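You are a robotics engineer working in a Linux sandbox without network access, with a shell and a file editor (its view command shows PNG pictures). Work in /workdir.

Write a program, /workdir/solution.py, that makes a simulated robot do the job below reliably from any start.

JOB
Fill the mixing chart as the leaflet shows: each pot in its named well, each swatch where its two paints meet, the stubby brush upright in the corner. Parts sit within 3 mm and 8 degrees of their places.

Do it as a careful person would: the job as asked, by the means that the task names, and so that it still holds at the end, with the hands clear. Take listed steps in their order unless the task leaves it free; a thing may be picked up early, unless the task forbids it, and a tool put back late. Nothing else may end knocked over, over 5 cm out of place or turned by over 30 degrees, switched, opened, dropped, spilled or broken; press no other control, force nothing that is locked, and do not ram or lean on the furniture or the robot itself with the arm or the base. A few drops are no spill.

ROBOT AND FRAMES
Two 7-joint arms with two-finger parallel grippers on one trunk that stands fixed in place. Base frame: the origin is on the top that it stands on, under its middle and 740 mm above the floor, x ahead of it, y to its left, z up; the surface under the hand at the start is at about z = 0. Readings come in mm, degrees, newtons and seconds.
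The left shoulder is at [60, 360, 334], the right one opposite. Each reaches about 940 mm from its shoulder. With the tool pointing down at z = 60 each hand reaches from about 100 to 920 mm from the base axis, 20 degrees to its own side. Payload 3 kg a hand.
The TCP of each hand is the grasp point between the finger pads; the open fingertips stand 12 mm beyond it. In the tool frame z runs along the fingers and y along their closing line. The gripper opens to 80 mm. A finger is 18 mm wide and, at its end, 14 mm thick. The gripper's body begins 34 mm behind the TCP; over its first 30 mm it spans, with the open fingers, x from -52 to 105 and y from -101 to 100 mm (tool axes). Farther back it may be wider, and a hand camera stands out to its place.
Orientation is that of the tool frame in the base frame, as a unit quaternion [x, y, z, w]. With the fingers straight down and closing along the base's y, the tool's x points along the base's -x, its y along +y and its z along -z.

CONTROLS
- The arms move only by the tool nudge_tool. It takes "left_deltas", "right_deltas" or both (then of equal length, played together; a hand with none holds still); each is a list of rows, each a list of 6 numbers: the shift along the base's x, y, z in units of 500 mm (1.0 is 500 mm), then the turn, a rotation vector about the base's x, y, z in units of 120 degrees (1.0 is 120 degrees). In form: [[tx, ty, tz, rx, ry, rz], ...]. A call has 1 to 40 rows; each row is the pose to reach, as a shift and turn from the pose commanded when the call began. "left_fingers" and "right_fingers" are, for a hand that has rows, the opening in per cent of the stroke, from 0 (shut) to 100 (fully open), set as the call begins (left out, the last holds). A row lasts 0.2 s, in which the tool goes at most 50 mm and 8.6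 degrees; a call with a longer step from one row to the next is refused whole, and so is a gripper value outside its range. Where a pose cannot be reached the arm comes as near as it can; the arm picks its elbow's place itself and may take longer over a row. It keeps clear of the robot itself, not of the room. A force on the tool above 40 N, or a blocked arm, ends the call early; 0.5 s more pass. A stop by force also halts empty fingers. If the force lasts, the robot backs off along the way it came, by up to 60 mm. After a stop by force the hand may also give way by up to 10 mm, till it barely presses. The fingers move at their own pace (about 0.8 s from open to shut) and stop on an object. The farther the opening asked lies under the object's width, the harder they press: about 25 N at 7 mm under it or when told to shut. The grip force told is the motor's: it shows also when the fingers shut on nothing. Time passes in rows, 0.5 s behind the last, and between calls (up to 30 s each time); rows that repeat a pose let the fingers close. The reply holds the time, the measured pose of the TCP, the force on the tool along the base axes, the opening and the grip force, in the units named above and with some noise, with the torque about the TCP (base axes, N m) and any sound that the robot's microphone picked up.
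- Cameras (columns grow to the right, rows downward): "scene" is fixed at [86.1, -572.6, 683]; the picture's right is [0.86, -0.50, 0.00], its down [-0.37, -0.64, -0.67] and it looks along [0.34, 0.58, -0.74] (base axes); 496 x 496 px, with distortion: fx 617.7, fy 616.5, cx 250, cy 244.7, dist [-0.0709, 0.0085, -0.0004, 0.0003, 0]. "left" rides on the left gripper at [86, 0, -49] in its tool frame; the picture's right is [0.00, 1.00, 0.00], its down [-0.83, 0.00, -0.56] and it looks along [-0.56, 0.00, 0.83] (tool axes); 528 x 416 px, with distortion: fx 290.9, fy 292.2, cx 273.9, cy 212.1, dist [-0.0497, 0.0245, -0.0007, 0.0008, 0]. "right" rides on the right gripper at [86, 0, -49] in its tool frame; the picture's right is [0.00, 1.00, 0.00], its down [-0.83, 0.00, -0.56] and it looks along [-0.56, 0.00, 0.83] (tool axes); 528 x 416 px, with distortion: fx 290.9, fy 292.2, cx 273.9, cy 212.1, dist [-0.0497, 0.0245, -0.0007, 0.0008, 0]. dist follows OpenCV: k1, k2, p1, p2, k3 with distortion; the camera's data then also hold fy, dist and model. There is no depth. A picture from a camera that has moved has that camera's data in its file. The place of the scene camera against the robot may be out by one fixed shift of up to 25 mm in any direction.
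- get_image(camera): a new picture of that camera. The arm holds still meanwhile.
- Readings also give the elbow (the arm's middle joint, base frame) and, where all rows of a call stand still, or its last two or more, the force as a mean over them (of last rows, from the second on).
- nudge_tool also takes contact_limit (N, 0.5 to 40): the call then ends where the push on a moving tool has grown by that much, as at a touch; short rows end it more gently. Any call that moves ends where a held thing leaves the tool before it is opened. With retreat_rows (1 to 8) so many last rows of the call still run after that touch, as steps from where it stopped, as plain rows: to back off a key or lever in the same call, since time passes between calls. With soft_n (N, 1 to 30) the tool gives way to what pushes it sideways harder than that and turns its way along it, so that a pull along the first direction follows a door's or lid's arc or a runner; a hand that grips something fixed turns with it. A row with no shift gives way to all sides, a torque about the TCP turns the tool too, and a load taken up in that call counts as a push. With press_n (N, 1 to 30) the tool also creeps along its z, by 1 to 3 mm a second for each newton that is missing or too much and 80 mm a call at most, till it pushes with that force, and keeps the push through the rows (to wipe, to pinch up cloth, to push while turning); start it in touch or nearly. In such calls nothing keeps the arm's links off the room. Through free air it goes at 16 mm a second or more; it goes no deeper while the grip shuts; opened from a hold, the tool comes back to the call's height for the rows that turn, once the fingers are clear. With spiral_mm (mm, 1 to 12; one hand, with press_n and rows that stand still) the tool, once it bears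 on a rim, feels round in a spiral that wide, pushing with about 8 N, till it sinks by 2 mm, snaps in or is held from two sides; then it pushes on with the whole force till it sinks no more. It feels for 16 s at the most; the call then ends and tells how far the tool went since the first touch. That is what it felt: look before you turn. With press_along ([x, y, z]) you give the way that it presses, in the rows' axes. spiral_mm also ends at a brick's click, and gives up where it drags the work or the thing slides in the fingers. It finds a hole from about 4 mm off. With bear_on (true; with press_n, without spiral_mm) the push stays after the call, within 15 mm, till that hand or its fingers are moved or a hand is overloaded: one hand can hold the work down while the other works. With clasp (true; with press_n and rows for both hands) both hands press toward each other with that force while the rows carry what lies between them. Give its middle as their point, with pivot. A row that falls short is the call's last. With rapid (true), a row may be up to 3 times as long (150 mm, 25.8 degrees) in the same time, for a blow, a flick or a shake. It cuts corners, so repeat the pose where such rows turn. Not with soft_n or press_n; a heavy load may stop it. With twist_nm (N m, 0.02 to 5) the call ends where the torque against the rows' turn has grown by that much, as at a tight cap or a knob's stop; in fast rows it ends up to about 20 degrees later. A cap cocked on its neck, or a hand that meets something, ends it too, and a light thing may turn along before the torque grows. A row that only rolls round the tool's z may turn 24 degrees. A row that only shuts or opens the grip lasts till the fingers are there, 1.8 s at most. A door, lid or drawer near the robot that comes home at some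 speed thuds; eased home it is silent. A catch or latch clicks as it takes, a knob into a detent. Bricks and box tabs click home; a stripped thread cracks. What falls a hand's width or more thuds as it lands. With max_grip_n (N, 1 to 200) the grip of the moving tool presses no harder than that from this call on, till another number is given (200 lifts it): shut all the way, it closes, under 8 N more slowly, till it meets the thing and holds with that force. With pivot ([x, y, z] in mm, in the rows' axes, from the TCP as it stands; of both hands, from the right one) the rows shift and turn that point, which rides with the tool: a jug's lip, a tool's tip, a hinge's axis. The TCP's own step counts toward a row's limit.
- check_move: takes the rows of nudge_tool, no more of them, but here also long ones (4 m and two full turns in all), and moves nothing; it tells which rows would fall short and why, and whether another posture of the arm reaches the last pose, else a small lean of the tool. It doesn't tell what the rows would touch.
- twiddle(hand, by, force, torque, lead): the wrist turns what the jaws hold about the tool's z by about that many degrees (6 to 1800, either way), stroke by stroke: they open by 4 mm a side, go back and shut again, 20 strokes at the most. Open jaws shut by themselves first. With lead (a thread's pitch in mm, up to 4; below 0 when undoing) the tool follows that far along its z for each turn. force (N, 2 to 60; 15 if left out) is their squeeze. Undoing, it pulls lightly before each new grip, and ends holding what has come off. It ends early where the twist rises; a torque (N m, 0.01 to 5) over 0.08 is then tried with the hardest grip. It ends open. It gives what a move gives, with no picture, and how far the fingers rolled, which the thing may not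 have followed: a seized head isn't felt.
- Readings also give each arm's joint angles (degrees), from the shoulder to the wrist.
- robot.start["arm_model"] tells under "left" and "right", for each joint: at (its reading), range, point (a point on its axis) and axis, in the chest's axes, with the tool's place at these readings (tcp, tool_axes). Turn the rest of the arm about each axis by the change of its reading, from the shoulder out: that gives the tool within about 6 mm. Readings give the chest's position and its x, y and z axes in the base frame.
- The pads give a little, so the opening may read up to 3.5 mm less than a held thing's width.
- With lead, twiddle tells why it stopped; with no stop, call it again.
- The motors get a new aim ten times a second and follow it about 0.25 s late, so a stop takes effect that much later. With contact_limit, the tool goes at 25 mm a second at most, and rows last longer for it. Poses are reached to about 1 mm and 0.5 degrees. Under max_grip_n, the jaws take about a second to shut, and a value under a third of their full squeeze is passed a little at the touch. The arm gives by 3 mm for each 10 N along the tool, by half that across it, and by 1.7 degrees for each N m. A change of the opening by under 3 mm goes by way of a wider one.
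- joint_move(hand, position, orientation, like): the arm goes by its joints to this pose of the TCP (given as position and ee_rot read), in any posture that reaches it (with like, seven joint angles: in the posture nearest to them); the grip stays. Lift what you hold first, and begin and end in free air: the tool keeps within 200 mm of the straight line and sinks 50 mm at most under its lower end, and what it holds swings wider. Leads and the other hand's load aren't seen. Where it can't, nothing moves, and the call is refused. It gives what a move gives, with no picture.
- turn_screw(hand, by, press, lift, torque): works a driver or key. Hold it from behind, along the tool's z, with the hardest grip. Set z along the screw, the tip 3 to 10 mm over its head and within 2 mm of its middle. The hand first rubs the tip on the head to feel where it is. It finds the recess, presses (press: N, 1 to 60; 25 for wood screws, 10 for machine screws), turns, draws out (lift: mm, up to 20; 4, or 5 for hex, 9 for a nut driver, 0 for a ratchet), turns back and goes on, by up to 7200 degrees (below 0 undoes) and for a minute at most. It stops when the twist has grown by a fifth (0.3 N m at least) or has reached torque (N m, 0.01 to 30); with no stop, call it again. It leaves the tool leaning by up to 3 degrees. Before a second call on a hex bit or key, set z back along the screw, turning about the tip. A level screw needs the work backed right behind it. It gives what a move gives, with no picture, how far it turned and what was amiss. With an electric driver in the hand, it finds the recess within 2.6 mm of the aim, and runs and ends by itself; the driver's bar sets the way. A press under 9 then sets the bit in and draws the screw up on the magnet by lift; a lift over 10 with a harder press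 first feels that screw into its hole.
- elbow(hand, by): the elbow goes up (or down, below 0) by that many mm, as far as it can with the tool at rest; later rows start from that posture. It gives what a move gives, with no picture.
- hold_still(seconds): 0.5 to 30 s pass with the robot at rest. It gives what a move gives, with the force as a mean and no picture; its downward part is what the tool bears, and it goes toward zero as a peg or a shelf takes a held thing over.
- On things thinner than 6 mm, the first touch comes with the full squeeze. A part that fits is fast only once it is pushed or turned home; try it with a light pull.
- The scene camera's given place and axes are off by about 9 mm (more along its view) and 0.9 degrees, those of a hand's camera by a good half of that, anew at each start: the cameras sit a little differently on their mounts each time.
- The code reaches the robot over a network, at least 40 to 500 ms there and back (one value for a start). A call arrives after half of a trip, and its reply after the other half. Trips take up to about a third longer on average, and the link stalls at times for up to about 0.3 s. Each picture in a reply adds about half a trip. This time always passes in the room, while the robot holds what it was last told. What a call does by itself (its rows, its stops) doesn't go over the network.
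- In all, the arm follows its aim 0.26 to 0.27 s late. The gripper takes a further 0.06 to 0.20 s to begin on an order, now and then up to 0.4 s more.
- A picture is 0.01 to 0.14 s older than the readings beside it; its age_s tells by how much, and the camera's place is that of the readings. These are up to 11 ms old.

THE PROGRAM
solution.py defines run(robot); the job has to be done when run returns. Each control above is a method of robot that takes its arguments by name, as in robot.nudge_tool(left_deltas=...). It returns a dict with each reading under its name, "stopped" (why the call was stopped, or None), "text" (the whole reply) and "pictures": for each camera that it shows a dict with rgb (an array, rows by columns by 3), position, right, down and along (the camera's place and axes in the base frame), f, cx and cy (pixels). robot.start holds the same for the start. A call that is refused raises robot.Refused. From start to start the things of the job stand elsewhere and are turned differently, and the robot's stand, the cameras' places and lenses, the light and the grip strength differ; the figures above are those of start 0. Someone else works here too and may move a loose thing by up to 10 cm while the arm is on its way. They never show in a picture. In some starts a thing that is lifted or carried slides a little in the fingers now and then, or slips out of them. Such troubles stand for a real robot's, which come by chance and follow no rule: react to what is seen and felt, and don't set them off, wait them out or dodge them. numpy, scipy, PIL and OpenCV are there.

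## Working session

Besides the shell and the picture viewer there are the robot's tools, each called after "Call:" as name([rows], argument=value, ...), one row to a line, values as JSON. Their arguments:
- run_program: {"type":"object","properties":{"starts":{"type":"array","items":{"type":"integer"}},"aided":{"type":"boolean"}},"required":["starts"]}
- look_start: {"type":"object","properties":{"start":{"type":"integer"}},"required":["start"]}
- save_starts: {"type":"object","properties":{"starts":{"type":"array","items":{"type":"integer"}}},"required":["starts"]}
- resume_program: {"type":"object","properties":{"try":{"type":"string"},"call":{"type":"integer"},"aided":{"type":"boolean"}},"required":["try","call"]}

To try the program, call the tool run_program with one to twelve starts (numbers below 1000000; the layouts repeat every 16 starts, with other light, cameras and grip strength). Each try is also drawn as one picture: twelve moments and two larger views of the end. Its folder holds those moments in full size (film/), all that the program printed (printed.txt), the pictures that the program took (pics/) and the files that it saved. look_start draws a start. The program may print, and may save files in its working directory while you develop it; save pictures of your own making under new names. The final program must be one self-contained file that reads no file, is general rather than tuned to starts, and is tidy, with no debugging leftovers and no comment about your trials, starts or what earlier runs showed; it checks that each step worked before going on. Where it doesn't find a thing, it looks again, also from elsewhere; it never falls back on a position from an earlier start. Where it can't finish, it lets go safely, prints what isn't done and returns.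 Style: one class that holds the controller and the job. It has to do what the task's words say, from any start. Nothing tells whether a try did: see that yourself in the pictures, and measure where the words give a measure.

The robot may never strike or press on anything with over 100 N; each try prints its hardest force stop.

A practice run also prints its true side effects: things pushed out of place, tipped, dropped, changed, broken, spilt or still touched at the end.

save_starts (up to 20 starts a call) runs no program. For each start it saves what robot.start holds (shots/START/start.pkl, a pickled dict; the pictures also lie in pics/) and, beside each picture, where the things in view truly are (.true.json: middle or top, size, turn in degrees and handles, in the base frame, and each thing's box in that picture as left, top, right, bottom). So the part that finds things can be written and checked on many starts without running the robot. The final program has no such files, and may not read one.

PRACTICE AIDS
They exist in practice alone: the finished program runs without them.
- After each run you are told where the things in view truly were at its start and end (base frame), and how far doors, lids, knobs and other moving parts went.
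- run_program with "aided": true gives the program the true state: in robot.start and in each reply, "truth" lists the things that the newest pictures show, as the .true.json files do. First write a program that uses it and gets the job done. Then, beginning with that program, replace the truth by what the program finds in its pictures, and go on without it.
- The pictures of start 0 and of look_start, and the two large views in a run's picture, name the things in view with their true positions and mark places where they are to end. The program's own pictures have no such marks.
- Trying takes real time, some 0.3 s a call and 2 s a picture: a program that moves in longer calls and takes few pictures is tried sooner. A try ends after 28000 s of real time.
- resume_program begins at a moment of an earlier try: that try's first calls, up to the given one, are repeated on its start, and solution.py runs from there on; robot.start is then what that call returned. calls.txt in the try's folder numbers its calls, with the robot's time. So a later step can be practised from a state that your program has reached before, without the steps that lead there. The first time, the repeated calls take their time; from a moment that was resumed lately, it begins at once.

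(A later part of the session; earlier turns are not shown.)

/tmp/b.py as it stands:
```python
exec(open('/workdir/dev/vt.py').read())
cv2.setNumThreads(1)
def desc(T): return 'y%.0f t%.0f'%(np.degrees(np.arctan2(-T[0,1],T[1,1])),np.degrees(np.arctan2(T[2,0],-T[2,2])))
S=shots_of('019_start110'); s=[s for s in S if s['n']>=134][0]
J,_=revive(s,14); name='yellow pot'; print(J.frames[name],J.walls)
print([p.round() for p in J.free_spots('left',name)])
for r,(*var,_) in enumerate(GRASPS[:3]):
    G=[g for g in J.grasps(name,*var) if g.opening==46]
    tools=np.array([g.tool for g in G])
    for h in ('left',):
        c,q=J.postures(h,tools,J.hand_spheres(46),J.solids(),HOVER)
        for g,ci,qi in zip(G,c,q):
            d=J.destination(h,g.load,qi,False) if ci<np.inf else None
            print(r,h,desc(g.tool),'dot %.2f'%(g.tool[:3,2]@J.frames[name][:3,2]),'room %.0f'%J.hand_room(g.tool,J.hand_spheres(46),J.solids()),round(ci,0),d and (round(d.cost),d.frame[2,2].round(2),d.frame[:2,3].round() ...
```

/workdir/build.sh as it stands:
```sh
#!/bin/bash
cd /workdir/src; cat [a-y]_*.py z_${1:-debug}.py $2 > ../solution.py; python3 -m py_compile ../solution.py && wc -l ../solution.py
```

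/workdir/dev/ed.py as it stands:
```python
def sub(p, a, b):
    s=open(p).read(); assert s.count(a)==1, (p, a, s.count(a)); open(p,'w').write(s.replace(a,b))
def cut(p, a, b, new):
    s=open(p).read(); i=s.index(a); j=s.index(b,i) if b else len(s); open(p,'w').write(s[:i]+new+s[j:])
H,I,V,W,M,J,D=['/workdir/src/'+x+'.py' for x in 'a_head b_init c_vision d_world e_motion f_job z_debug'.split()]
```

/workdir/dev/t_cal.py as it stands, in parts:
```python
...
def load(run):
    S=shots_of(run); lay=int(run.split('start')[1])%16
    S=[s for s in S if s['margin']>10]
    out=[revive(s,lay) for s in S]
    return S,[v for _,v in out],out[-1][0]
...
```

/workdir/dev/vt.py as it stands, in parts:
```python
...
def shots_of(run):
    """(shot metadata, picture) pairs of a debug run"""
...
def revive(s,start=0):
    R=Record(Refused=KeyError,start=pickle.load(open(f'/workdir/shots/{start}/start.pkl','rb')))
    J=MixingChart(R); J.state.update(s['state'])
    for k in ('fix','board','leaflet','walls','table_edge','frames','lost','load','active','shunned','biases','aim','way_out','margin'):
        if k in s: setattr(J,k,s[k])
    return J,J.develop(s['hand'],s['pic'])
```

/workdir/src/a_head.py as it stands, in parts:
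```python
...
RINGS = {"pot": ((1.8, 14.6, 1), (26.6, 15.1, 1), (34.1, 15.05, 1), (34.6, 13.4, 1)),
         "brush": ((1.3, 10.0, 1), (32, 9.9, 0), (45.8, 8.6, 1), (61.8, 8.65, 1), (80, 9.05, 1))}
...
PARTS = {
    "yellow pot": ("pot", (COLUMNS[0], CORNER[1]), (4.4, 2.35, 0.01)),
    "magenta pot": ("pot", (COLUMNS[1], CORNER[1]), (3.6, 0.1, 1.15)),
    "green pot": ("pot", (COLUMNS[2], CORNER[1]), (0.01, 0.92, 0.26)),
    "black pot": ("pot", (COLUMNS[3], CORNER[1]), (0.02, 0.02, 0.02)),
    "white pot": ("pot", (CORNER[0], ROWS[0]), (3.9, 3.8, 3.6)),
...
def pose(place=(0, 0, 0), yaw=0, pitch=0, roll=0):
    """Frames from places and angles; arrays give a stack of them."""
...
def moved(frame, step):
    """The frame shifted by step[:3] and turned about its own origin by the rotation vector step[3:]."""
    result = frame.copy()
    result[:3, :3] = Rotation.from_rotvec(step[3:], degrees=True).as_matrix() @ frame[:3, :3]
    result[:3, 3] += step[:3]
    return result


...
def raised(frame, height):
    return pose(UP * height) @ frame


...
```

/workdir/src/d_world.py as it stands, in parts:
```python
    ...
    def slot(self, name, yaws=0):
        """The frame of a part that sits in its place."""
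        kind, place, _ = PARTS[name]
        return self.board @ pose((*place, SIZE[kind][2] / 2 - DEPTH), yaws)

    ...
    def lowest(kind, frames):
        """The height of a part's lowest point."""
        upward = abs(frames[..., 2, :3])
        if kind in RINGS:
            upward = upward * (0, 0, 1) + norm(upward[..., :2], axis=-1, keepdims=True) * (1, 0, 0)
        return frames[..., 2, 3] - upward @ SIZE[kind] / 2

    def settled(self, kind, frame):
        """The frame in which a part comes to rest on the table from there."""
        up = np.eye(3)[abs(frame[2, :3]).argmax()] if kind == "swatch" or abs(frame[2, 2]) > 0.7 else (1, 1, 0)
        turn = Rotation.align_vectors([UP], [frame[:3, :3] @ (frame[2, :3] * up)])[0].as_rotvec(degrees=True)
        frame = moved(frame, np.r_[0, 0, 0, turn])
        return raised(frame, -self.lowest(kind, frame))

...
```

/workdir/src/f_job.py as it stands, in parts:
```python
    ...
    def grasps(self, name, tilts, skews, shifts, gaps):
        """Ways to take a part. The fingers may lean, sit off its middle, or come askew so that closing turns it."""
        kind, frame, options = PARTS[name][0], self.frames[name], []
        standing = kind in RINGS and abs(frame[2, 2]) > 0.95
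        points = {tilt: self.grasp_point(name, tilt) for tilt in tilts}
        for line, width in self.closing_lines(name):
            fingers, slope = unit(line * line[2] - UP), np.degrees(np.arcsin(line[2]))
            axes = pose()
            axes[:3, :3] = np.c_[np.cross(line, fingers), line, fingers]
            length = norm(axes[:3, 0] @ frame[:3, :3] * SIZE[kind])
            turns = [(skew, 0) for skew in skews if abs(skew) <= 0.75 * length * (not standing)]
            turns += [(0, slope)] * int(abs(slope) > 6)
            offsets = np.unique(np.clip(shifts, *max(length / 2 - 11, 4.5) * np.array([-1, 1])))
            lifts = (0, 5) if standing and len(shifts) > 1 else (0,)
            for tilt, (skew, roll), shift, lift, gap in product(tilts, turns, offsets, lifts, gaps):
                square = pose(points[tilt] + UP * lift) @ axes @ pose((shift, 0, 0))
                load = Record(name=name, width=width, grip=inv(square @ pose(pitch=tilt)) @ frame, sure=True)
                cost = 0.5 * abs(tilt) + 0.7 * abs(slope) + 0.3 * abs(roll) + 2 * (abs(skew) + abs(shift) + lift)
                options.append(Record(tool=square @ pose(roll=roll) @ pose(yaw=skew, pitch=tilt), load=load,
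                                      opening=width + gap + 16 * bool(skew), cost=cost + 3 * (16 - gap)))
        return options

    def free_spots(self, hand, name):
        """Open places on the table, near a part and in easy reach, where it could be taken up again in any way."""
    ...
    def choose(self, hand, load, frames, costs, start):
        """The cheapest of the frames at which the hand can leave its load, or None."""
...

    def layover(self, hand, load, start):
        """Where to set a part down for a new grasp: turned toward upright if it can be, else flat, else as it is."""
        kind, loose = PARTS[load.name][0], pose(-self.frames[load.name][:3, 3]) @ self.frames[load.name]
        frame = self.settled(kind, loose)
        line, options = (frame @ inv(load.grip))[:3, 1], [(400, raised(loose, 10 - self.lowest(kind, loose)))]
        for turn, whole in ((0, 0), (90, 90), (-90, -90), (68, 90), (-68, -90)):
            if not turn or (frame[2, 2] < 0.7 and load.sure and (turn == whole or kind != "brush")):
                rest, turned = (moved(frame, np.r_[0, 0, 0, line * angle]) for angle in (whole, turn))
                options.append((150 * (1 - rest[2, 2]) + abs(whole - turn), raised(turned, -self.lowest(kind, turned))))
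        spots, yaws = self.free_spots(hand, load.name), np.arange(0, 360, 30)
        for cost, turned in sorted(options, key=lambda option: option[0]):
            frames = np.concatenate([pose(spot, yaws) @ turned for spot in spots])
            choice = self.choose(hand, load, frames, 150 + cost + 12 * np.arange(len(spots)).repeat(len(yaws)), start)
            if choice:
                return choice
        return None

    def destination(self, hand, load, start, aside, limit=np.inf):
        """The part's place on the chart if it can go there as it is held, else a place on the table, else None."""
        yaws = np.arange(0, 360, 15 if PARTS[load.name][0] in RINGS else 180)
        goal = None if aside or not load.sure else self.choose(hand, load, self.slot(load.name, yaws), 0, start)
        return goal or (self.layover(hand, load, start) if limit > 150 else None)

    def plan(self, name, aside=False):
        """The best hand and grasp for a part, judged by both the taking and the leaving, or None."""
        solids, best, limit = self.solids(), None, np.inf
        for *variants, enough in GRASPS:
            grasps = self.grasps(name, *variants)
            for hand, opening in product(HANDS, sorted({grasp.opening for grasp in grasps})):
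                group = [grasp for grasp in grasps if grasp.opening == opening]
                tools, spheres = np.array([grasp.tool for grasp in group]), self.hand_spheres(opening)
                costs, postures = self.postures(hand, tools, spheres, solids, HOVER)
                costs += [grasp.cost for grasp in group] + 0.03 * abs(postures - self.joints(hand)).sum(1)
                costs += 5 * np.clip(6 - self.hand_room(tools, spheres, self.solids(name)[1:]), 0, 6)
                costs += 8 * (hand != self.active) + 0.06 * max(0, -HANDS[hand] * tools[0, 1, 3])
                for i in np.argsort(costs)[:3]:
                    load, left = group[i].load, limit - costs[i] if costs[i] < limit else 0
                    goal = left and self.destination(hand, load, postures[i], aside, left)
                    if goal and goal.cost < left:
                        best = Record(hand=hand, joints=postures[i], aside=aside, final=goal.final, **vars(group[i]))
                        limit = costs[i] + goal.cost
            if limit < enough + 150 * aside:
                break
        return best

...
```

```bash
cd /workdir; cat src/c_vision.py; cat dev/vt.py
```

```text
    # ---- Pictures and edge models ----

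    @staticmethod
    def draw_shapes():
        """Edge samples of each shape: point, tangent and the normals of the two faces that meet there."""
        axes = np.eye(3)

        def rectangle(middle, size, gap, face=None):
            rows = []
            for i, side in product((0, 1), (-1, 1)):
                count = round(size[1 - i] / gap)
                for share in (np.arange(count) + 0.5) / count - 0.5:
                    point = middle + axes[i] * side * size[i] / 2 + axes[1 - i] * share * size[1 - i]
                    rows.append((point, axes[1 - i], axes[i] * side, axes[i] * side if face is None else face))
            return rows

        def circle(middle, radius, gap, face=None):
            turns = np.linspace(0, 2 * np.pi, round(2 * np.pi * radius / gap), endpoint=False)
            outs = np.c_[np.cos(turns), np.sin(turns), 0 * turns]
            return [(middle + radius * out, np.cross(UP, out), out, out if face is None else face) for out in outs]

        size = SIZE["swatch"]
        shapes = {"swatch": [], "pot": [], "brush": [], "board": rectangle(0 * UP, BOARD, 12)}
        for (height, lack), face in zip(RECTANGLES, (-UP, None, UP)):
            shapes["swatch"] += rectangle(UP * (height - size[2] / 2), size - lack, 3.6, face)
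        for x, y, z in product((-1, 1), (-1, 1), (-0.3, 0, 0.3, 0.6)):
            shapes["swatch"].append(((size - 0.15) / 2 * (x, y, z), UP, axes[0] * x, axes[1] * y))
        for kind, rings in RINGS.items():
            for height, radius, sharp in rings:
                face = -UP if height < 3 else UP if height > SIZE[kind][2] - 2 else None
                shapes[kind] += circle(UP * (height - SIZE[kind][2] / 2), radius, 3.2, face) * sharp
        for kind, place, _ in PARTS.values():
            middle, hole = np.array([*place, 0.0]), SIZE[kind] + PLAY
            shapes["board"] += circle(middle, hole[0] / 2, 5) if kind in RINGS else rectangle(middle, hole, 6)
        shapes["leaflet"] = rectangle(axes[1] * LEAFLET[1] / 2, LEAFLET, 8)
        for middle, size in PANELS:
            shapes["leaflet"] += rectangle(np.array(middle), size, 8)
        shapes["wall"] = [(axes[0] * x, axes[0], UP, UP) for x in span(400, 10)]
        shapes = {kind: np.array(rows).transpose(1, 0, 2) for kind, rows in shapes.items()}
        shapes["board"][2:] = shapes["leaflet"][2:] = UP
        shapes["pot"][2:, shapes["pot"][0, :, 2] == shapes["pot"][0, :, 2].max()] = UP
        return shapes

    @staticmethod
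    def draw_skins():
        """Surface samples of each part: point, normal and colour."""
        size, skins = SIZE["swatch"], {"swatch": [], "pot": [], "brush": []}
        for x, y in grid((-0.3, 0, 0.3), (-0.25, 0, 0.25)):
            for kind, top, bottom in (("swatch", PAINT, WOOD), ("pot", PAINT, PAINT), ("brush", BRISTLE, PAINT)):
                skins[kind] += [(SIZE[kind] * (x, y, 0.5), UP, top), (SIZE[kind] * (x, y, -0.5), -UP, bottom)]
        for out, share in product(pose(yaw=np.arange(4) * 90)[:, :3, 0], (-0.3, 0, 0.3)):
            for height, colour in ((2.7, WOOD), (10, PAINT), (16, PAINT)):
                point = size * (out / 2 + np.cross(UP, out) * share - UP / 2) + UP * height
                skins["swatch"].append((point, out, colour))
        bands = {"pot": {6: PAINT, 13: PAINT, 21: PAINT, 31: LID},
                 "brush": {8: PAINT, 22: PAINT, 37: PAINT, 54: STEEL, 67: BRISTLE, 74: BRISTLE}}
        for kind, out in product(bands, pose(yaw=np.arange(12) * 30)[:, :3, 0]):
            for height, colour in bands[kind].items():
                skins[kind].append((SIZE[kind] * (out * 0.48 - UP / 2) + UP * height, out, colour))
        return {kind: np.array(rows).transpose(1, 0, 2) for kind, rows in skins.items()}

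    def outline(self, kind, frames, eye):
        """For a stack of frames: the shape's edge points, their tangents, and which of them face the eye."""
        points, tangents, one, other = self.shapes[kind]
        eyes = apply(inv(frames), [eye])
        sight = unit(eyes - points)
        facing = np.maximum((sight * one).sum(-1), (sight * other).sum(-1)) > 0.1
        points, tangents = (np.broadcast_to(a, sight.shape) for a in (points, tangents))
        if kind in RINGS:
            heights, sides = grid(np.arange(2, SIZE[kind][2], 3.2), (-1, 1)).T
            radii, away = np.interp(heights, *np.transpose(RINGS[kind])[:2]), norm(eyes[..., :2], axis=-1)
            turns = np.arctan2(eyes[..., 1], eyes[..., 0]) + sides * np.arccos(np.minimum(radii / away, 1))
            limb = np.stack([radii * np.cos(turns), radii * np.sin(turns),
                             0 * turns + heights - SIZE[kind][2] / 2], -1)
            points, tangents = np.hstack([points, limb]), np.hstack([tangents, 0 * limb + UP])
            facing = np.hstack([facing, away > radii + 0.2 * abs(eyes[..., 2])])
        return apply(frames, points), tangents @ frames[:, :3, :3].transpose(0, 2, 1), facing

    def develop(self, hand, picture):
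        """A picture as a view: undistorted, in linear light, with the camera's frame and the fingers before it."""
        lens = np.array([[picture["f"], 0, picture["cx"] - 0.5], [0, picture["fy"], picture["cy"] - 0.5], [0, 0, 1]])
        light = (picture["rgb"].astype(np.float32) / 255) ** 2.2
        maps = cv2.initUndistortRectifyMap(lens, np.array(picture["dist"]), None, lens, light.shape[1::-1], cv2.CV_32F)
        light = cv2.GaussianBlur(cv2.remap(light, *maps, cv2.INTER_CUBIC, borderMode=cv2.BORDER_REPLICATE), (0, 0), 0.6)
        mount = pose(picture["position"])
        mount[:3, :3] = Rotation.from_matrix(np.c_[picture["right"], picture["down"], picture["along"]]).as_matrix()
        tool, width = self.tool(hand), self.state[hand + "_width"]
        fingers = [solid(tool @ pose((0, side * (width / 2 + out), z)), size) for side in (-1, 1)
                   for out, z, size in ((7, 1, (20, 15, 24)), (16, -22, (24, 26, 26)))]
        return Record(hand=hand, light=np.maximum(light, 0), lens=lens, mount=mount, frame=mount @ self.fix[hand],
                      fingers=fingers, dark=0.05 * float(np.median(light)), fields={})

    @staticmethod
    def project(view, points):
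        rays = (points - view.frame[:3, 3]) @ view.frame[:3, :3] @ view.lens.T
        return rays[..., :2] / np.maximum(rays[..., 2:], 1.0)

    @staticmethod
    def sample(image, pixels):
        pixels = pixels.astype(np.float32)
        return cv2.remap(image, pixels[..., 0], pixels[..., 1], cv2.INTER_LINEAR)

    def visible(self, view, points, solids):
        """Which points lie within the picture with none of the solids or fingers in the line of sight."""
        flat, bodies, eye = points.reshape(-1, 3), [*solids, *view.fingers], view.frame[:3, 3]
        frames, halves = np.array([body.frame for body in bodies]), np.array([body.half for body in bodies])
        eyes = ((eye - frames[:, None, :3, 3]) @ frames[:, :3, :3])[:, 0]

        def hidden(targets, which, slack):
            rays = frames[which, :3, :3].transpose(0, 2, 1) @ (targets - eye).T + 1e-9
            middle, half = -eyes[which, :, None] / rays, (halves[which, :, None] + slack) / abs(rays)
            enter, leave = (middle - half).max(1), (middle + half).min(1)
            return (enter < leave) & (enter < 0.998) & (leave > 0)

        centre = flat.mean(0, keepdims=True)
        near = hidden(centre, slice(None), norm(flat - centre, axis=1).max() + 1)[:, 0]
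        (u, v), (height, width) = self.project(view, flat).T, view.light.shape[:2]
        shown = (u > 5) & (u < width - 6) & (v > 5) & (v < height - 6) & ~hidden(flat, near, 0).any(0)
        return shown.reshape(points.shape[:-1])

    def trace(self, view, kind, frames, solids):
        """The shape's edges in the picture: points, pixels, normals there, and which of them can be seen."""
        points, tangents, facing = self.outline(kind, frames, view.frame[:3, 3])
        pixels = self.project(view, points)
        normals = unit((self.project(view, points + 0.1 * tangents) - pixels) @ [[0, 1], [-1, 0]])
        return points, pixels, normals, facing & self.visible(view, points, solids)

    @staticmethod
    def edge_field(view, scale):
        """Edge directions as vectors of double angle: 1 long on a clear edge, fading over about scale pixels."""
        if scale not in view.fields:
            image = cv2.GaussianBlur(np.log(view.light + view.dark), (0, 0), 0.3 * scale)
            down, right = np.array(np.gradient(image, axis=(0, 1))) * np.sqrt(scale)
            thin = cv2.Canny((1000 * right).astype(np.int16), (1000 * down).astype(np.int16), 35, 50, L2gradient=True)
            field = np.dstack([(right ** 2 - down ** 2).sum(-1), 2 * (right * down).sum(-1)])
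            field *= (thin > 0)[..., None] / (norm(field, axis=-1, keepdims=True) + 0.08 ** 2)
            field = cv2.GaussianBlur(field.astype(np.float32), (0, 0), scale) * (2.8 * scale)
            view.fields[scale] = field / np.maximum(norm(field, axis=-1, keepdims=True), 1)
        return view.fields[scale]

    def support(self, kind, frames, views, solids, shifts=np.zeros((1, 3)), grain=1.0):
        """How well the views bear out each frame at each shift (0 to 1), and how many edge samples each one shows."""
        total, count = np.zeros((len(frames), len(shifts))), np.zeros((len(frames), 1))
        for view in views:
            _, pixels, normals, shown = self.trace(view, kind, frames, solids)
            middle = frames[:, :3, 3].mean(0)
            offsets = (self.project(view, middle + shifts) - self.project(view, middle)).astype(np.float32)
            scale = grain * view.lens[0, 0] / norm(middle - view.frame[:3, 3])
            field = self.edge_field(view, max(1, round(2 * scale) / 2))
            doubled = np.stack([normals[..., 0] ** 2 - normals[..., 1] ** 2, 2 * normals.prod(-1)], -1)
            for i in np.flatnonzero(shown.any(1)):
                u, v = pixels[i, shown[i]].T.astype(np.float32)
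                found = cv2.remap(field, offsets[:, :1] + u, offsets[:, 1:] + v, cv2.INTER_LINEAR)
                total[i] += found.reshape(len(shifts), -1) @ doubled[i, shown[i]].ravel().astype(np.float32)
            count[:, 0] += shown.sum(1)
        return total / (count + 5), count

    def search(self, kind, frames, views, solids, shifts, grain=1.0):
        """The best supported of all the frames at all the shifts, and its support."""
        scores, _ = self.support(kind, frames, views, solids, shifts, grain)
        i, j = np.unravel_index(scores.argmax(), scores.shape)
        return pose(shifts[j]) @ frames[i], scores[i, j]

    def match_edges(self, view, kind, frame, solids, reach):
        """Per edge sample: its point, pixels of offset per mm it moves, the offset to the edge seen, and a weight."""
        points, pixels, normals, shown = (a[0] for a in self.trace(view, kind, frame[None], solids))
        if not shown.any():
            return np.zeros((0, 3)), np.zeros((0, 3)), np.zeros(0), np.zeros(0)
        points, pixels, normals = points[shown], pixels[shown], normals[shown]
        reach = max(1.5, round(reach * view.lens[0, 0] / norm(frame[:3, 3] - view.frame[:3, 3])))
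        steps = span(reach + 1, 0.5)
        light = self.sample(view.light, pixels[:, None] + steps[:, None] * normals[:, None])
        slope = norm((light[:, 2:] - light[:, :-2]) / (light.mean(1, keepdims=True) + view.dark), axis=-1)
        before, here, after = slope[:, :-2], slope[:, 1:-1], slope[:, 2:]
        peaks = (here >= before) & (here > after)
        merit = peaks * here / (here + 0.3) * np.exp(-(steps[2:-2] / reach) ** 2)
        offsets = steps[2:-2] + 0.25 * (before - after) / np.minimum(before - 2 * here + after, -1e-9)
        best = np.arange(len(points)), merit.argmax(1)
        rates = np.c_[normals, -(normals * pixels).sum(1)] @ view.lens @ view.frame[:3, :3].T
        rates /= ((points - view.frame[:3, 3]) @ view.frame[:3, 2])[:, None]
        return points, rates, (peaks * offsets)[best], (peaks * here ** 2 / (here ** 2 + 0.1 ** 2))[best]

    @staticmethod
    def lever(points, rates, origin):
        """Pixels of offset for each part of a step about the origin."""
        return np.c_[rates, np.radians(np.cross(points - origin, rates))]

    @staticmethod
    def solve(rates, offsets, weights, prior, drift, width):
        """A robust least-squares step, drawn back by the prior toward where the fit began."""
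        step = np.zeros(len(prior))
        for _ in range(4):
            weighted = rates.T * weights / (1 + ((offsets - rates @ step) / width) ** 2)
            step = np.linalg.solve(weighted @ rates + prior, weighted @ offsets - prior @ drift)
        return step

    def fit(self, kind, start, views, solids, spread=(9, 9, 0.01, 0.01, 0.01, 20), axes=np.eye(3)):
        """Fits a shape to the edges seen; spread says how free it is along and about the axes."""
        turn = np.kron(np.eye(2), axes)
        prior, frame = turn @ np.diag(np.power(spread, -2.0)) @ turn.T, start
        for reach in (3, 2, 1.5, 1, 0.7, 0.7) if views else ():
            matches = [self.match_edges(view, kind, frame, solids, reach) for view in views]
            points, rates, offsets, weights = (np.concatenate(a) for a in zip(*matches))
            rates = self.lever(points, rates, frame[:3, 3])
            frame = moved(frame, self.solve(rates, offsets, weights, prior, between(start, frame), 0.7 * reach))
        return frame, self.support(kind, frame[None], views, solids)[0].item()

    def refine(self, kind, start, views, solids):
        """Fits a part; unless it lies flat on the table, its height and lean may change if that fits much better."""
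        kept = free = self.fit(kind, start, views, solids)
        if 0.2 < kept[1] < 0.7 and (self.lowest(kind, start) > 5 or 0.01 < abs(start[2, 2]) < 0.9999):
            for _ in range(2):
                free = self.fit(kind, free[0], views, solids, (9, 9, 4, 10, 10, 20))
        floor = BOARD[2] - DEPTH if self.over_board(start[:3, 3]) else 0
        return free if free[1] > kept[1] + 0.08 and self.lowest(kind, free[0]) > floor - 2 else kept

    def spot_board(self, view, near, reach, turn, solids=(), spread=(30, 30, 20, 2, 2, 10)):
        """The board's frame as one view shows it, sought around a guess and at the heights allowed, or None."""
        frames, gap, fits = near @ pose(yaw=span(turn, 2)), min(4, reach / 8), []
        shifts = grid(span(reach, gap), span(reach, gap), 0)
        starts = [self.search("board", raised(frames, height), [view], solids, shifts, 0.75 * gap)[0]
                  for height in span(spread[2] // 5 * 5, 5)]
        for frame in (*starts, near):
            for _ in range(3):
                frame, support = self.fit("board", frame, [view], solids, spread)
            fits.append((support, frame))
        support, frame = max(fits, key=lambda entry: entry[0])
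        return frame if support > 0.5 else None

    def calibrate(self, views, reach):
        """Finds the board and the error of each camera's mount from views of the board; tells whether they agree."""
        corners = grid((-1, 1), (-1, 1), 0) * BOARD / 3
        sightings = [(view, self.spot_board(view, self.board, reach, 2)) for view in views]
        eyes = [(view, apply(inv(view.frame) @ seen, corners)) for view, seen in sightings if seen is not None]

        def unpack(x):
            fixes = {hand: moved(pose(), step) for hand, step in zip(HANDS, x[4:].reshape(2, 6))}
            return self.board @ pose(x[:3], x[3]), fixes

        def gaps(board, fixes):
            return [apply(view.mount @ fixes[view.hand], seen) - apply(board, corners) for view, seen in eyes]

        def misfit(x):
            return np.r_[np.ravel(gaps(*unpack(x))), x * np.r_[0, 0, 10, 0, np.tile(np.repeat([0.02, 0.2], 3), 2)]]

        self.board, self.fix = unpack(least_squares(misfit, np.zeros(16), loss="soft_l1", f_scale=0.3).x)
        self.correct(views)
        agreeing = [view.hand for (view, _), gap in zip(eyes, gaps(self.board, self.fix)) if abs(gap).max() < 1.5]
        return min(map(agreeing.count, HANDS)) >= 3

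    def correct(self, views):
        for view in views:
            view.frame = view.mount @ self.fix[view.hand]

import sys,glob,pickle,time; sys.path.insert(0,'/workdir/dev')
exec(''.join(open(f).read() for f in sorted(glob.glob('/workdir/src/[a-y]_*.py'))))
np.set_printoptions(precision=2,suppress=True,linewidth=170)
def mk(J,h,r,im):
    J.state.update(r); return J.develop(h,im['pictures'][h])
def yaw_of(T): return np.degrees(np.arctan2(T[1,0],T[0,0]))
def overlay(J,view,items,scale=2,crop=None,solids=[]):
    I=(np.clip(view.light/np.percentile(view.light,99),0,1)**(1/2.2)*255).astype(np.uint8)[:,:,::-1]
    I=cv2.resize(I,None,fx=scale,fy=scale,interpolation=cv2.INTER_CUBIC)
    for kind,T in items:
        _,px,n,sh=J.trace(view,kind,T[None],solids)
        for p in px[0][sh[0]]: cv2.circle(I,tuple(np.round(((p+.5)*scale-.5)*16).astype(int)),16,(0,255,255),-1,cv2.LINE_AA,4)
    if crop:
        c=(J.project(view,items[0][1][:3,3])*scale).astype(int); I=cv2.getRectSubPix(I,(crop,crop),tuple(map(float,c)))
    return I[::-1,::-1].copy()
def sheet(ims,cols,out='/workdir/pics/m.png'):
    ims=list(ims)
    while len(ims)%cols: ims.append(0*ims[0])
    cv2.imwrite(out,np.vstack([np.hstack(ims[i:i+cols]) for i in range(0,len(ims),cols)]))
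def shots_of(run):
    """(shot metadata, picture) pairs of a debug run"""
    import os,json
    S=pickle.load(open(f'/workdir/runs/{run}/shots.pkl','rb'))
    files=sorted(glob.glob(f'/workdir/runs/{run}/pics/*_left.png')+glob.glob(f'/workdir/runs/{run}/pics/*_right.png'),key=lambda f:int(os.path.basename(f).split('_')[0]))
    files=[f for f in files if not os.path.basename(f).startswith('000')]
    if len(files)!=len(S): print('MISMATCH',len(files),len(S))
    for s,f in zip(S,files):
        s['file']=f; s['pic']=dict(s['pic'],rgb=cv2.imread(f)[:,:,::-1].copy())
    return S
def revive(s,start=0):
    R=Record(Refused=KeyError,start=pickle.load(open(f'/workdir/shots/{start}/start.pkl','rb')))
    J=MixingChart(R); J.state.update(s['state'])
    for k in ('fix','board','leaflet','walls','table_edge','frames','lost','load','active','shunned','biases','aim','way_out','margin'):
        if k in s: setattr(J,k,s[k])
    return J,J.develop(s['hand'],s['pic'])
```

```bash
cd /workdir; cp -r src dev/src_v6a; time python3 /tmp/b.py
```

```text
[[ -0.     0.52  -0.85 570.14]
 [  0.    -0.85  -0.52 598.57]
 [ -1.    -0.    -0.    15.  ]
 [  0.     0.     0.     1.  ]] [np.float64(742.8668923241678), np.float64(768.4235986857693)]
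[array([570., 598.,   0.]), array([600., 538.,   0.]), array([510., 628.,   0.]), array([420., 628.,   0.])]
0 left y-149 t0 dot 0.00 room 3 7.0 (307, np.float64(-0.0), array([570., 598.]))
0 left y31 t0 dot 0.00 room 3 7.0 (307, np.float64(-0.0), array([570., 598.]))
1 left y-149 t-15 dot 0.26 room 3 7.0 (307, np.float64(-0.0), array([570., 598.]))
1 left y-149 t0 dot 0.00 room 3 7.0 (307, np.float64(-0.0), array([570., 598.]))
1 left y-149 t15 dot -0.26 room 3 11.0 (311, np.float64(-0.0), array([570., 598.]))
1 left y-149 t28 dot -0.47 room 3 26.0 (326, np.float64(-0.0), array([570., 598.]))
1 left y31 t-15 dot -0.26 room 3 11.0 (202, np.float64(0.93), array([570., 598.]))
1 left y31 t0 dot 0.00 room 3 7.0 (307, np.float64(-0.0), array([570., 598.]))
1 left y31 t15 dot 0.26 room 3 7.0 (307, np.float64(-0.0), array([570., 598.]))
1 left y31 t28 dot 0.47 room 3 8.0 (308, np.float64(-0.0), array([570., 598.]))
2 left y-149 t-28 dot 0.47 room 3 8.0 (308, np.float64(-0.0), array([570., 598.]))
2 left y-149 t40 dot -0.64 room 3 inf None
2 left y-149 t48 dot -0.74 room 3 inf None
2 left y-149 t54 dot -0.81 room 3 inf None
2 left y31 t-28 dot -0.47 room -7 inf None
2 left y31 t40 dot 0.64 room 3 30.0 (321, np.float64(-0.0), array([570., 598.]))
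2 left y31 t48 dot 0.74 room -4 inf None
2 left y31 t54 dot 0.81 room -15 inf None
real	0m12.847s
user	0m12.633s
sys	0m0.312s
```

```bash
cd /workdir; python3 - <<'E'
exec(open('/workdir/dev/ed.py').read())
sub(J,"""                cost = 0.5 * abs(tilt) + 0.7 * abs(slope) + 0.3 * abs(roll) + 2 * (abs(skew) + abs(shift) + lift)
""","""                cost = 0.5 * abs(tilt) + 0.7 * abs(slope) + 0.3 * abs(roll) + 2 * (abs(skew) + abs(shift) + lift)
                cost += 35 * load.grip[2, 2] * (abs(frame[2, 2]) < 0.7)
""")
sub(J,"""                for i in np.argsort(costs)[:3]:
""","""                for i in np.argsort(costs)[:3 if self.frames[name][2, 2] > 0.7 else 8]:
""")
E
cat > /tmp/c.py <<'E'
exec(open('/workdir/dev/vt.py').read())
cv2.setNumThreads(1)
def desc(T): return 'y%.0f t%.0f'%(np.degrees(np.arctan2(-T[0,1],T[1,1])),np.degrees(np.arctan2(T[2,0],-T[2,2])))
run,lay,n,name=sys.argv[1],int(sys.argv[2]),int(sys.argv[3]),sys.argv[4]
S=shots_of(run); s=[s for s in S if s['n']>=n and name in s['frames'] and not s['load']][0]
J,_=revive(s,lay); kind=PARTS[name][0]; J.shunned=[]
print(J.frames[name][:3,3],J.frames[name][2,2])
spots=J.free_spots('left',name)[:2]+J.free_spots('right',name)[:2]
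for spot in spots:
    row=[]
    for yaw in range(0,360,45):
        T=pose(spot,yaw,90); J.frames[name]=raised(T,-J.lowest(kind,T)); t=time.time()
        p=J.plan(name); d=p and J.destination(p.hand,p.load,p.joints,False)
        row.append('%s %s %.2f %.0fs'%(p.hand[0],desc(p.tool),d.frame[2,2],time.time()-t) if p else 'none')
    print(spot,row,flush=True)
E
(OMP_NUM_THREADS=1 python3 /tmp/c.py 019_start110 14 134 'yellow pot' > /tmp/c0.txt 2>&1 &  OMP_NUM_THREADS=1 python3 /tmp/c.py 019_start111 15 134 'white pot' > /tmp/c1.txt 2>&1; wait); cat /tmp/c0.txt /tmp/c1.txt
```

```text
Still running in the background as job /tmp/bash_jobs.1000/1b0b1a45f962 (pid 4094).
```

```bash
cat /tmp/c0.txt /tmp/c1.txt
```

```text
[570.14 598.57  15.  ] -4.6009664162674144e-18
[570.   598.42   0.  ] ['l y-180 t-28 0.93 33s', 'l y-135 t-28 0.93 31s', 'l y-90 t-28 0.93 35s', 'l y-45 t-15 0.93 43s', 'l y-0 t-15 0.93 32s', 'l y45 t-15 0.93 27s', 'l y90 t-15 0.93 28s', 'l y-45 t40 0.93 28s']
[600.   538.42   0.  ] ['l y-180 t-15 0.93 23s', 'l y-135 t-28 0.93 29s', 'l y-90 t-28 0.93 25s', 'l y-45 t-15 0.93 29s', 'l y-0 t-15 0.93 25s', 'l y45 t-15 0.93 34s', 'l y90 t-15 0.93 27s', 'l y135 t-15 0.93 29s']
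[476.88 389.52  17.5 ] 0.999999999997987
[570.   583.37   0.  ] ['l y-180 t-28 0.93 40s', 'l y-135 t-15 0.93 37s', 'l y-0 t0 0.00 67s', 'l y-45 t-15 0.93 32s', 'l y-0 t-15 0.93 26s', 'l y45 t-15 0.93 33s', 'l y90 t-15 0.93 25s', 'l y-45 t48 0.93 30s']
```

```bash
cd /workdir; cat /tmp/c0.txt /tmp/c1.txt; kill -- -$(cat /tmp/bash_jobs.1000/1b0b1a45f962/pid) 2>/dev/null; python3 - <<'E'
exec(open('/workdir/dev/ed.py').read())
s=open(J).read()
a=s.index("    def layover(self"); b=s.index("    def plan(self")
new='''    def layover(self, hand, load, start, limit):
        """Where to set a part down for a new grasp: turned toward upright if it can be, else flat, else as it is."""
        kind, loose = PARTS[load.name][0], pose(-self.frames[load.name][:3, 3]) @ self.frames[load.name]
        frame = self.settled(kind, loose)
        line, options = (frame @ inv(load.grip))[:3, 1], [(550, raised(loose, 10 - self.lowest(kind, loose)))]
        for turn, whole in ((0, 0), (90, 90), (-90, -90), (68, 90), (-68, -90)):
            if not turn or (frame[2, 2] < 0.7 and load.sure and (turn == whole or kind != "brush")):
                rest, turned = (moved(frame, np.r_[0, 0, 0, line * angle]) for angle in (whole, turn))
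                options.append((150 * (2 - rest[2, 2]) + abs(whole - turn), raised(turned, -self.lowest(kind, turned))))
        spots, yaws = self.free_spots(hand, load.name), np.arange(-120, 240, 30)
        for cost, turned in sorted((option for option in options if option[0] < limit), key=lambda option: option[0]):
            frames = np.concatenate([pose(spot, yaws) @ turned for spot in spots])
            unturned = (turned[2, 2] < 0.7) * (yaws < 60)
            costs = cost + np.add.outer(12 * np.arange(len(spots)), 40 * unturned).ravel()
            choice = self.choose(hand, load, frames, costs, start)
            if choice:
                return choice
        return None

    def destination(self, hand, load, start, aside, limit=np.inf):
        """The part's place on the chart if it can go there as it is held, else a place on the table, else None."""
        yaws = np.arange(0, 360, 15 if PARTS[load.name][0] in RINGS else 180)
        goal = None if aside or not load.sure else self.choose(hand, load, self.slot(load.name, yaws), 0, start)
        return goal or (self.layover(hand, load, start, limit) if limit > 150 else None)

'''
open(J,'w').write(s[:a]+new+s[b:])
E
awk 'length>120' src/[a-y]_*.py
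cat > /tmp/c.py <<'E'
exec(open('/workdir/dev/vt.py').read())
cv2.setNumThreads(1)
def desc(T): return 'y%.0f t%.0f'%(np.degrees(np.arctan2(-T[0,1],T[1,1])),np.degrees(np.arctan2(T[2,0],-T[2,2])))
run,lay,n,name=sys.argv[1],int(sys.argv[2]),int(sys.argv[3]),sys.argv[4]
S=shots_of(run); s=[s for s in S if s['n']>=n and name in s['frames'] and not s['load']][0]
J,_=revive(s,lay); kind=PARTS[name][0]; J.shunned=[]
print(J.frames[name][:3,3],J.frames[name][2,2])
for spot in eval(sys.argv[5]):
    for yaw in range(0,360,45):
        T=pose(spot,yaw,90); J.frames[name]=raised(T,-J.lowest(kind,T)); t=time.time(); row=[]
        for k in range(4):
            p=J.plan(name); d=p and J.destination(p.hand,p.load,p.joints,False)
            row.append('%s %s %.2f %s'%(p.hand[0],desc(p.tool),d.frame[2,2],d.frame[:2,3].round()) if p else 'none')
            if not p or d.frame[2,2]>.7: break
            J.frames[name]=d.frame
        print(spot,yaw,row,'%.0fs'%(time.time()-t),flush=True)
E
(OMP_NUM_THREADS=1 timeout 550 python3 /tmp/c.py 019_start110 14 134 'yellow pot' '[(570,598,0),(660,690,0),(250,680,0)]' > /tmp/c0.txt 2>&1 &  OMP_NUM_THREADS=1 timeout 550 python3 /tmp/c.py 019_start111 15 134 'white pot' '[(570,583,0),(602,464,0),(600,-300,0)]' > /tmp/c1.txt 2>&1; wait); cat /tmp/c0.txt /tmp/c1.txt
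```

```text
[570.14 598.57  15.  ] -4.6009664162674144e-18
[570.   598.42   0.  ] ['l y-180 t-28 0.93 33s', 'l y-135 t-28 0.93 31s', 'l y-90 t-28 0.93 35s', 'l y-45 t-15 0.93 43s', 'l y-0 t-15 0.93 32s', 'l y45 t-15 0.93 27s', 'l y90 t-15 0.93 28s', 'l y-45 t40 0.93 28s']
[600.   538.42   0.  ] ['l y-180 t-15 0.93 23s', 'l y-135 t-28 0.93 29s', 'l y-90 t-28 0.93 25s', 'l y-45 t-15 0.93 29s', 'l y-0 t-15 0.93 25s', 'l y45 t-15 0.93 34s', 'l y90 t-15 0.93 27s', 'l y135 t-15 0.93 29s']
[476.88 389.52  17.5 ] 0.999999999997987
[570.   583.37   0.  ] ['l y-180 t-28 0.93 40s', 'l y-135 t-15 0.93 37s', 'l y-0 t0 0.00 67s', 'l y-45 t-15 0.93 32s', 'l y-0 t-15 0.93 26s', 'l y45 t-15 0.93 33s', 'l y90 t-15 0.93 25s', 'l y-45 t48 0.93 30s']
[570.14 598.57  15.  ] -4.6009664162674144e-18
(570, 598, 0) 0 ['l y-180 t-28 0.93 [570. 598.]'] 20s
(570, 598, 0) 45 ['l y-135 t-28 0.93 [570. 598.]'] 16s
(570, 598, 0) 90 ['l y-90 t-28 0.93 [570. 598.]'] 16s
(570, 598, 0) 135 ['l y-45 t-15 0.93 [570. 598.]'] 19s
(570, 598, 0) 180 ['l y-0 t-15 0.93 [570. 598.]'] 20s
(570, 598, 0) 225 ['l y45 t-15 0.93 [570. 598.]'] 15s
(570, 598, 0) 270 ['l y90 t-15 0.93 [570. 598.]'] 17s
(570, 598, 0) 315 ['l y-45 t40 0.93 [570. 598.]'] 15s
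(660, 690, 0) 0 ['none'] 2s
(660, 690, 0) 45 ['l y-135 t40 0.00 [570. 598.]', 'l y-45 t-15 0.93 [570. 598.]'] 27s
(660, 690, 0) 90 ['none'] 2s
(660, 690, 0) 135 ['l y-135 t40 0.00 [570. 598.]', 'l y45 t-15 0.93 [570. 598.]'] 25s
(660, 690, 0) 180 ['none'] 2s
(660, 690, 0) 225 ['l y-135 t40 0.93 [570. 598.]'] 3s
(660, 690, 0) 270 ['none'] 3s
(660, 690, 0) 315 ['l y-135 t40 0.00 [570. 598.]', 'l y-135 t-28 0.93 [570. 598.]'] 26s
(250, 680, 0) 0 ['l y90 t0 0.00 [540. 628.]', 'l y30 t-15 0.93 [540. 628.]'] 24s
(250, 680, 0) 45 ['l y-45 t40 0.00 [360. 628.]', 'l y-75 t0 0.00 [540. 628.]', 'l y-15 t-15 0.93 [540. 628.]'] 75s
(250, 680, 0) 90 ['l y90 t0 0.00 [540. 628.]', 'l y-60 t54 0.93 [540. 628.]'] 29s
(250, 680, 0) 135 ['l y61 t-0 0.00 [540. 628.]', 'l y15 t-15 0.93 [540. 628.]'] 42s
(250, 680, 0) 180 ['l y90 t0 0.00 [540. 628.]', 'l y-150 t-15 0.93 [540. 628.]'] 23s
(250, 680, 0) 225 ['l y45 t-28 0.93 [540. 628.]'] 10s
(250, 680, 0) 270 ['l y-90 t54 0.93 [540. 628.]'] 8s
(250, 680, 0) 315 ['l y-45 t54 0.93 [540. 628.]'] 8s
[476.88 389.52  17.5 ] 0.999999999997987
(570, 583, 0) 0 ['l y-180 t-28 0.93 [570. 583.]'] 17s
(570, 583, 0) 45 ['l y-135 t-15 0.93 [570. 583.]'] 15s
(570, 583, 0) 90 ['l y-0 t0 0.00 [570. 583.]', 'l y-30 t-15 0.93 [570. 583.]'] 43s
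(570, 583, 0) 135 ['l y-45 t-15 0.93 [570. 583.]'] 18s
(570, 583, 0) 180 ['l y-0 t-15 0.93 [570. 583.]'] 15s
(570, 583, 0) 225 ['l y45 t-15 0.93 [570. 583.]'] 16s
(570, 583, 0) 270 ['l y90 t-15 0.93 [570. 583.]'] 16s
(570, 583, 0) 315 ['l y-45 t48 0.93 [570. 583.]'] 18s
(602, 464, 0) 0 ['l y-180 t-15 0.93 [570. 583.]'] 14s
(602, 464, 0) 45 ['l y-135 t-28 0.93 [570. 583.]'] 13s
(602, 464, 0) 90 ['l y90 t40 0.93 [570. 583.]'] 17s
(602, 464, 0) 135 ['l y135 t54 0.93 [570. 583.]'] 15s
(602, 464, 0) 180 ['l y-0 t-15 0.93 [570. 583.]'] 15s
(602, 464, 0) 225 ['l y45 t-15 0.93 [570. 583.]'] 17s
(602, 464, 0) 270 ['l y90 t-15 0.93 [570. 583.]'] 14s
(602, 464, 0) 315 ['l y135 t-15 0.93 [570. 583.]'] 16s
(600, -300, 0) 0 ['r y-180 t-15 0.93 [ 600. -377.]'] 21s
(600, -300, 0) 45 ['r y-135 t-28 0.93 [ 600. -377.]'] 21s
(600, -300, 0) 90 ['r y90 t40 0.93 [ 600. -377.]'] 21s
(600, -300, 0) 135 ['r y-45 t-15 0.93 [ 600. -377.]'] 24s
(600, -300, 0) 180 ['r y-0 t-15 0.93 [ 600. -377.]'] 20s
(600, -300, 0) 225 ['r y45 t-15 0.93 [ 600. -377.]'] 23s
(600, -300, 0) 270 ['r y-90 t40 0.93 [ 600. -377.]'] 23s
(600, -300, 0) 315 ['r y135 t-28 0.93 [ 600. -377.]'] 18s
```

```bash
cd /workdir; cp -r src dev/src_v6; ./build.sh debug /tmp/sc.py
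```

```text
1483 ../solution.py
```

Call:
run_program(starts=[110,111])

```text
start 110: the program ran to its end; ended at 688 s after 328 calls; force stops 0; side effects: none; picture: runs/020_start110/film.png
truly, at the start (base frame, mm): yellow sample pot middle [274.0, 487.0, 17.0], turned -109.0 degrees; magenta sample pot middle [429.0, 400.0, 17.0], turned 47.0 degrees; green sample pot middle [211.0, 401.0, 17.0], turned -31.0 degrees; black sample pot middle [388.0, 511.0, 17.0], turned 54.0 degrees; white sample pot middle [458.0, 508.0, 17.0], turned -62.0 degrees; blue sample pot middle [313.0, 433.0, 17.0], turned 3.0 degrees; red sample pot middle [258.0, 543.0, 17.0], turned 67.0 degrees; cream swatch middle [257.0, -109.0, 10.0], turned 33.0 degrees; pale pink swatch middle [414.0, -110.0, 10.0], turned 159.0 degrees; mint swatch middle [322.0, -135.0, 10.0], turned -14.0 degrees; grey swatch middle [304.0, -57.0, 10.0], turned -6.0 degrees; leaf green swatch middle [428.0, -185.0, 10.0], turned 39.0 degrees; violet swatch middle [391.0, -260.0, 10.0], turned 137.0 degrees; teal swatch middle [482.0, -30.0, 10.0], turned 78.0 degrees; navy swatch middle [606.0, -130.0, 10.0], turned 95.0 degrees; orange swatch middle [159.0, -19.0, 10.0], turned 78.0 degrees
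truly, at the end (base frame, mm): yellow sample pot middle [421.0, 232.0, 31.0], turned 86.0 degrees; magenta sample pot middle [429.0, 400.0, 17.0], turned 47.0 degrees; green sample pot middle [211.0, 401.0, 17.0], turned -31.0 degrees; black sample pot middle [421.0, 46.0, 31.0], turned -130.0 degrees; white sample pot middle [368.0, 295.0, 31.0], turned -39.0 degrees; blue sample pot middle [313.0, 433.0, 17.0], turned 3.0 degrees; red sample pot middle [258.0, 543.0, 17.0], turned 67.0 degrees; cream swatch middle [257.0, -109.0, 10.0], turned 33.0 degrees; pale pink swatch middle [414.0, -110.0, 10.0], turned 159.0 degrees; mint swatch middle [322.0, -135.0, 10.0], turned -14.0 degrees; grey swatch middle [304.0, -57.0, 10.0], turned -6.0 degrees; leaf green swatch middle [428.0, -185.0, 10.0], turned 39.0 degrees; violet swatch middle [391.0, -260.0, 10.0], turned 137.0 degrees; teal swatch middle [482.0, -30.0, 10.0], turned 78.0 degrees; navy swatch middle [606.0, -130.0, 10.0], turned 95.0 degrees; orange swatch middle [159.0, -19.0, 10.0], turned 78.0 degrees
Not in place: magenta pot, green pot, blue pot, red pot, cream swatch, pale pink swatch, mint swatch, grey swatch, leaf green swatch, violet swatch, teal swatch, navy swatch, orange swatch, crimson swatch, brown swatch, maroon swatch, brush.
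calls 328 ['seek yellow pot', 'seek yellow pot', 'seek black pot', 'seek black pot', 'seek white pot']

start 111: the program ran to its end; ended at 796 s after 368 calls; force stops 0; side effects: none; picture: runs/020_start111/film.png
truly, at the start (base frame, mm): yellow sample pot middle [115.0, 176.0, 17.0], turned -84.0 degrees; magenta sample pot middle [459.0, 504.0, 17.0], turned 77.0 degrees; green sample pot middle [283.0, 471.0, 17.0], turned -175.0 degrees; black sample pot middle [565.0, 411.0, 17.0], turned -98.0 degrees; white sample pot middle [478.0, 390.0, 17.0], turned -141.0 degrees; blue sample pot middle [348.0, 521.0, 17.0], turned 146.0 degrees; red sample pot middle [187.0, 194.0, 17.0], turned -119.0 degrees; cream swatch middle [190.0, -70.0, 10.0], turned -6.0 degrees; pale pink swatch middle [502.0, 111.0, 10.0], turned 96.0 degrees; mint swatch middle [441.0, -380.0, 10.0], turned -105.0 degrees; grey swatch middle [363.0, -116.0, 10.0], turned -141.0 degrees; leaf green swatch middle [334.0, -235.0, 10.0], turned -148.0 degrees; violet swatch middle [268.0, -97.0, 10.0], turned -3.0 degrees; teal swatch middle [512.0, -303.0, 10.0], turned -101.0 degrees; navy swatch middle [420.0, -314.0, 10.0], turned 65.0 degrees; orange swatch middle [579.0, -201.0, 10.0], turned 103.0 degrees
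truly, at the end (base frame, mm): yellow sample pot middle [421.0, 182.0, 31.0], turned -20.0 degrees; magenta sample pot middle [459.0, 504.0, 17.0], turned 77.0 degrees; green sample pot middle [283.0, 471.0, 17.0], turned -175.0 degrees; black sample pot middle [421.0, -4.0, 31.0], turned 102.0 degrees; white sample pot middle [369.0, 244.0, 31.0], turned 97.0 degrees; blue sample pot middle [348.0, 521.0, 17.0], turned 146.0 degrees; red sample pot middle [187.0, 194.0, 17.0], turned -119.0 degrees; cream swatch middle [190.0, -70.0, 10.0], turned -6.0 degrees; pale pink swatch middle [502.0, 111.0, 10.0], turned 96.0 degrees; mint swatch middle [441.0, -380.0, 10.0], turned -105.0 degrees; grey swatch middle [363.0, -116.0, 10.0], turned -141.0 degrees; leaf green swatch middle [334.0, -235.0, 10.0], turned -148.0 degrees; violet swatch middle [268.0, -97.0, 10.0], turned -3.0 degrees; teal swatch middle [512.0, -303.0, 10.0], turned -101.0 degrees; navy swatch middle [420.0, -314.0, 10.0], turned 65.0 degrees; orange swatch middle [579.0, -201.0, 10.0], turned 103.0 degrees
Not in place: magenta pot, green pot, blue pot, red pot, cream swatch, pale pink swatch, mint swatch, grey swatch, leaf green swatch, violet swatch, teal swatch, navy swatch, orange swatch, crimson swatch, brown swatch, maroon swatch, brush.
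calls 368 ['seek yellow pot', '118:slid', '139:slid', 'seek yellow pot', 'seek black pot', '222:no clear way for arm', '233:slid', 'seek white pot', 'seek white pot']
```

```bash
cd /workdir; ./build.sh; df -h /workdir | tail -1
```

```text
1453 ../solution.py
/dev/vda        252G  3.0G   79G   4% /
```

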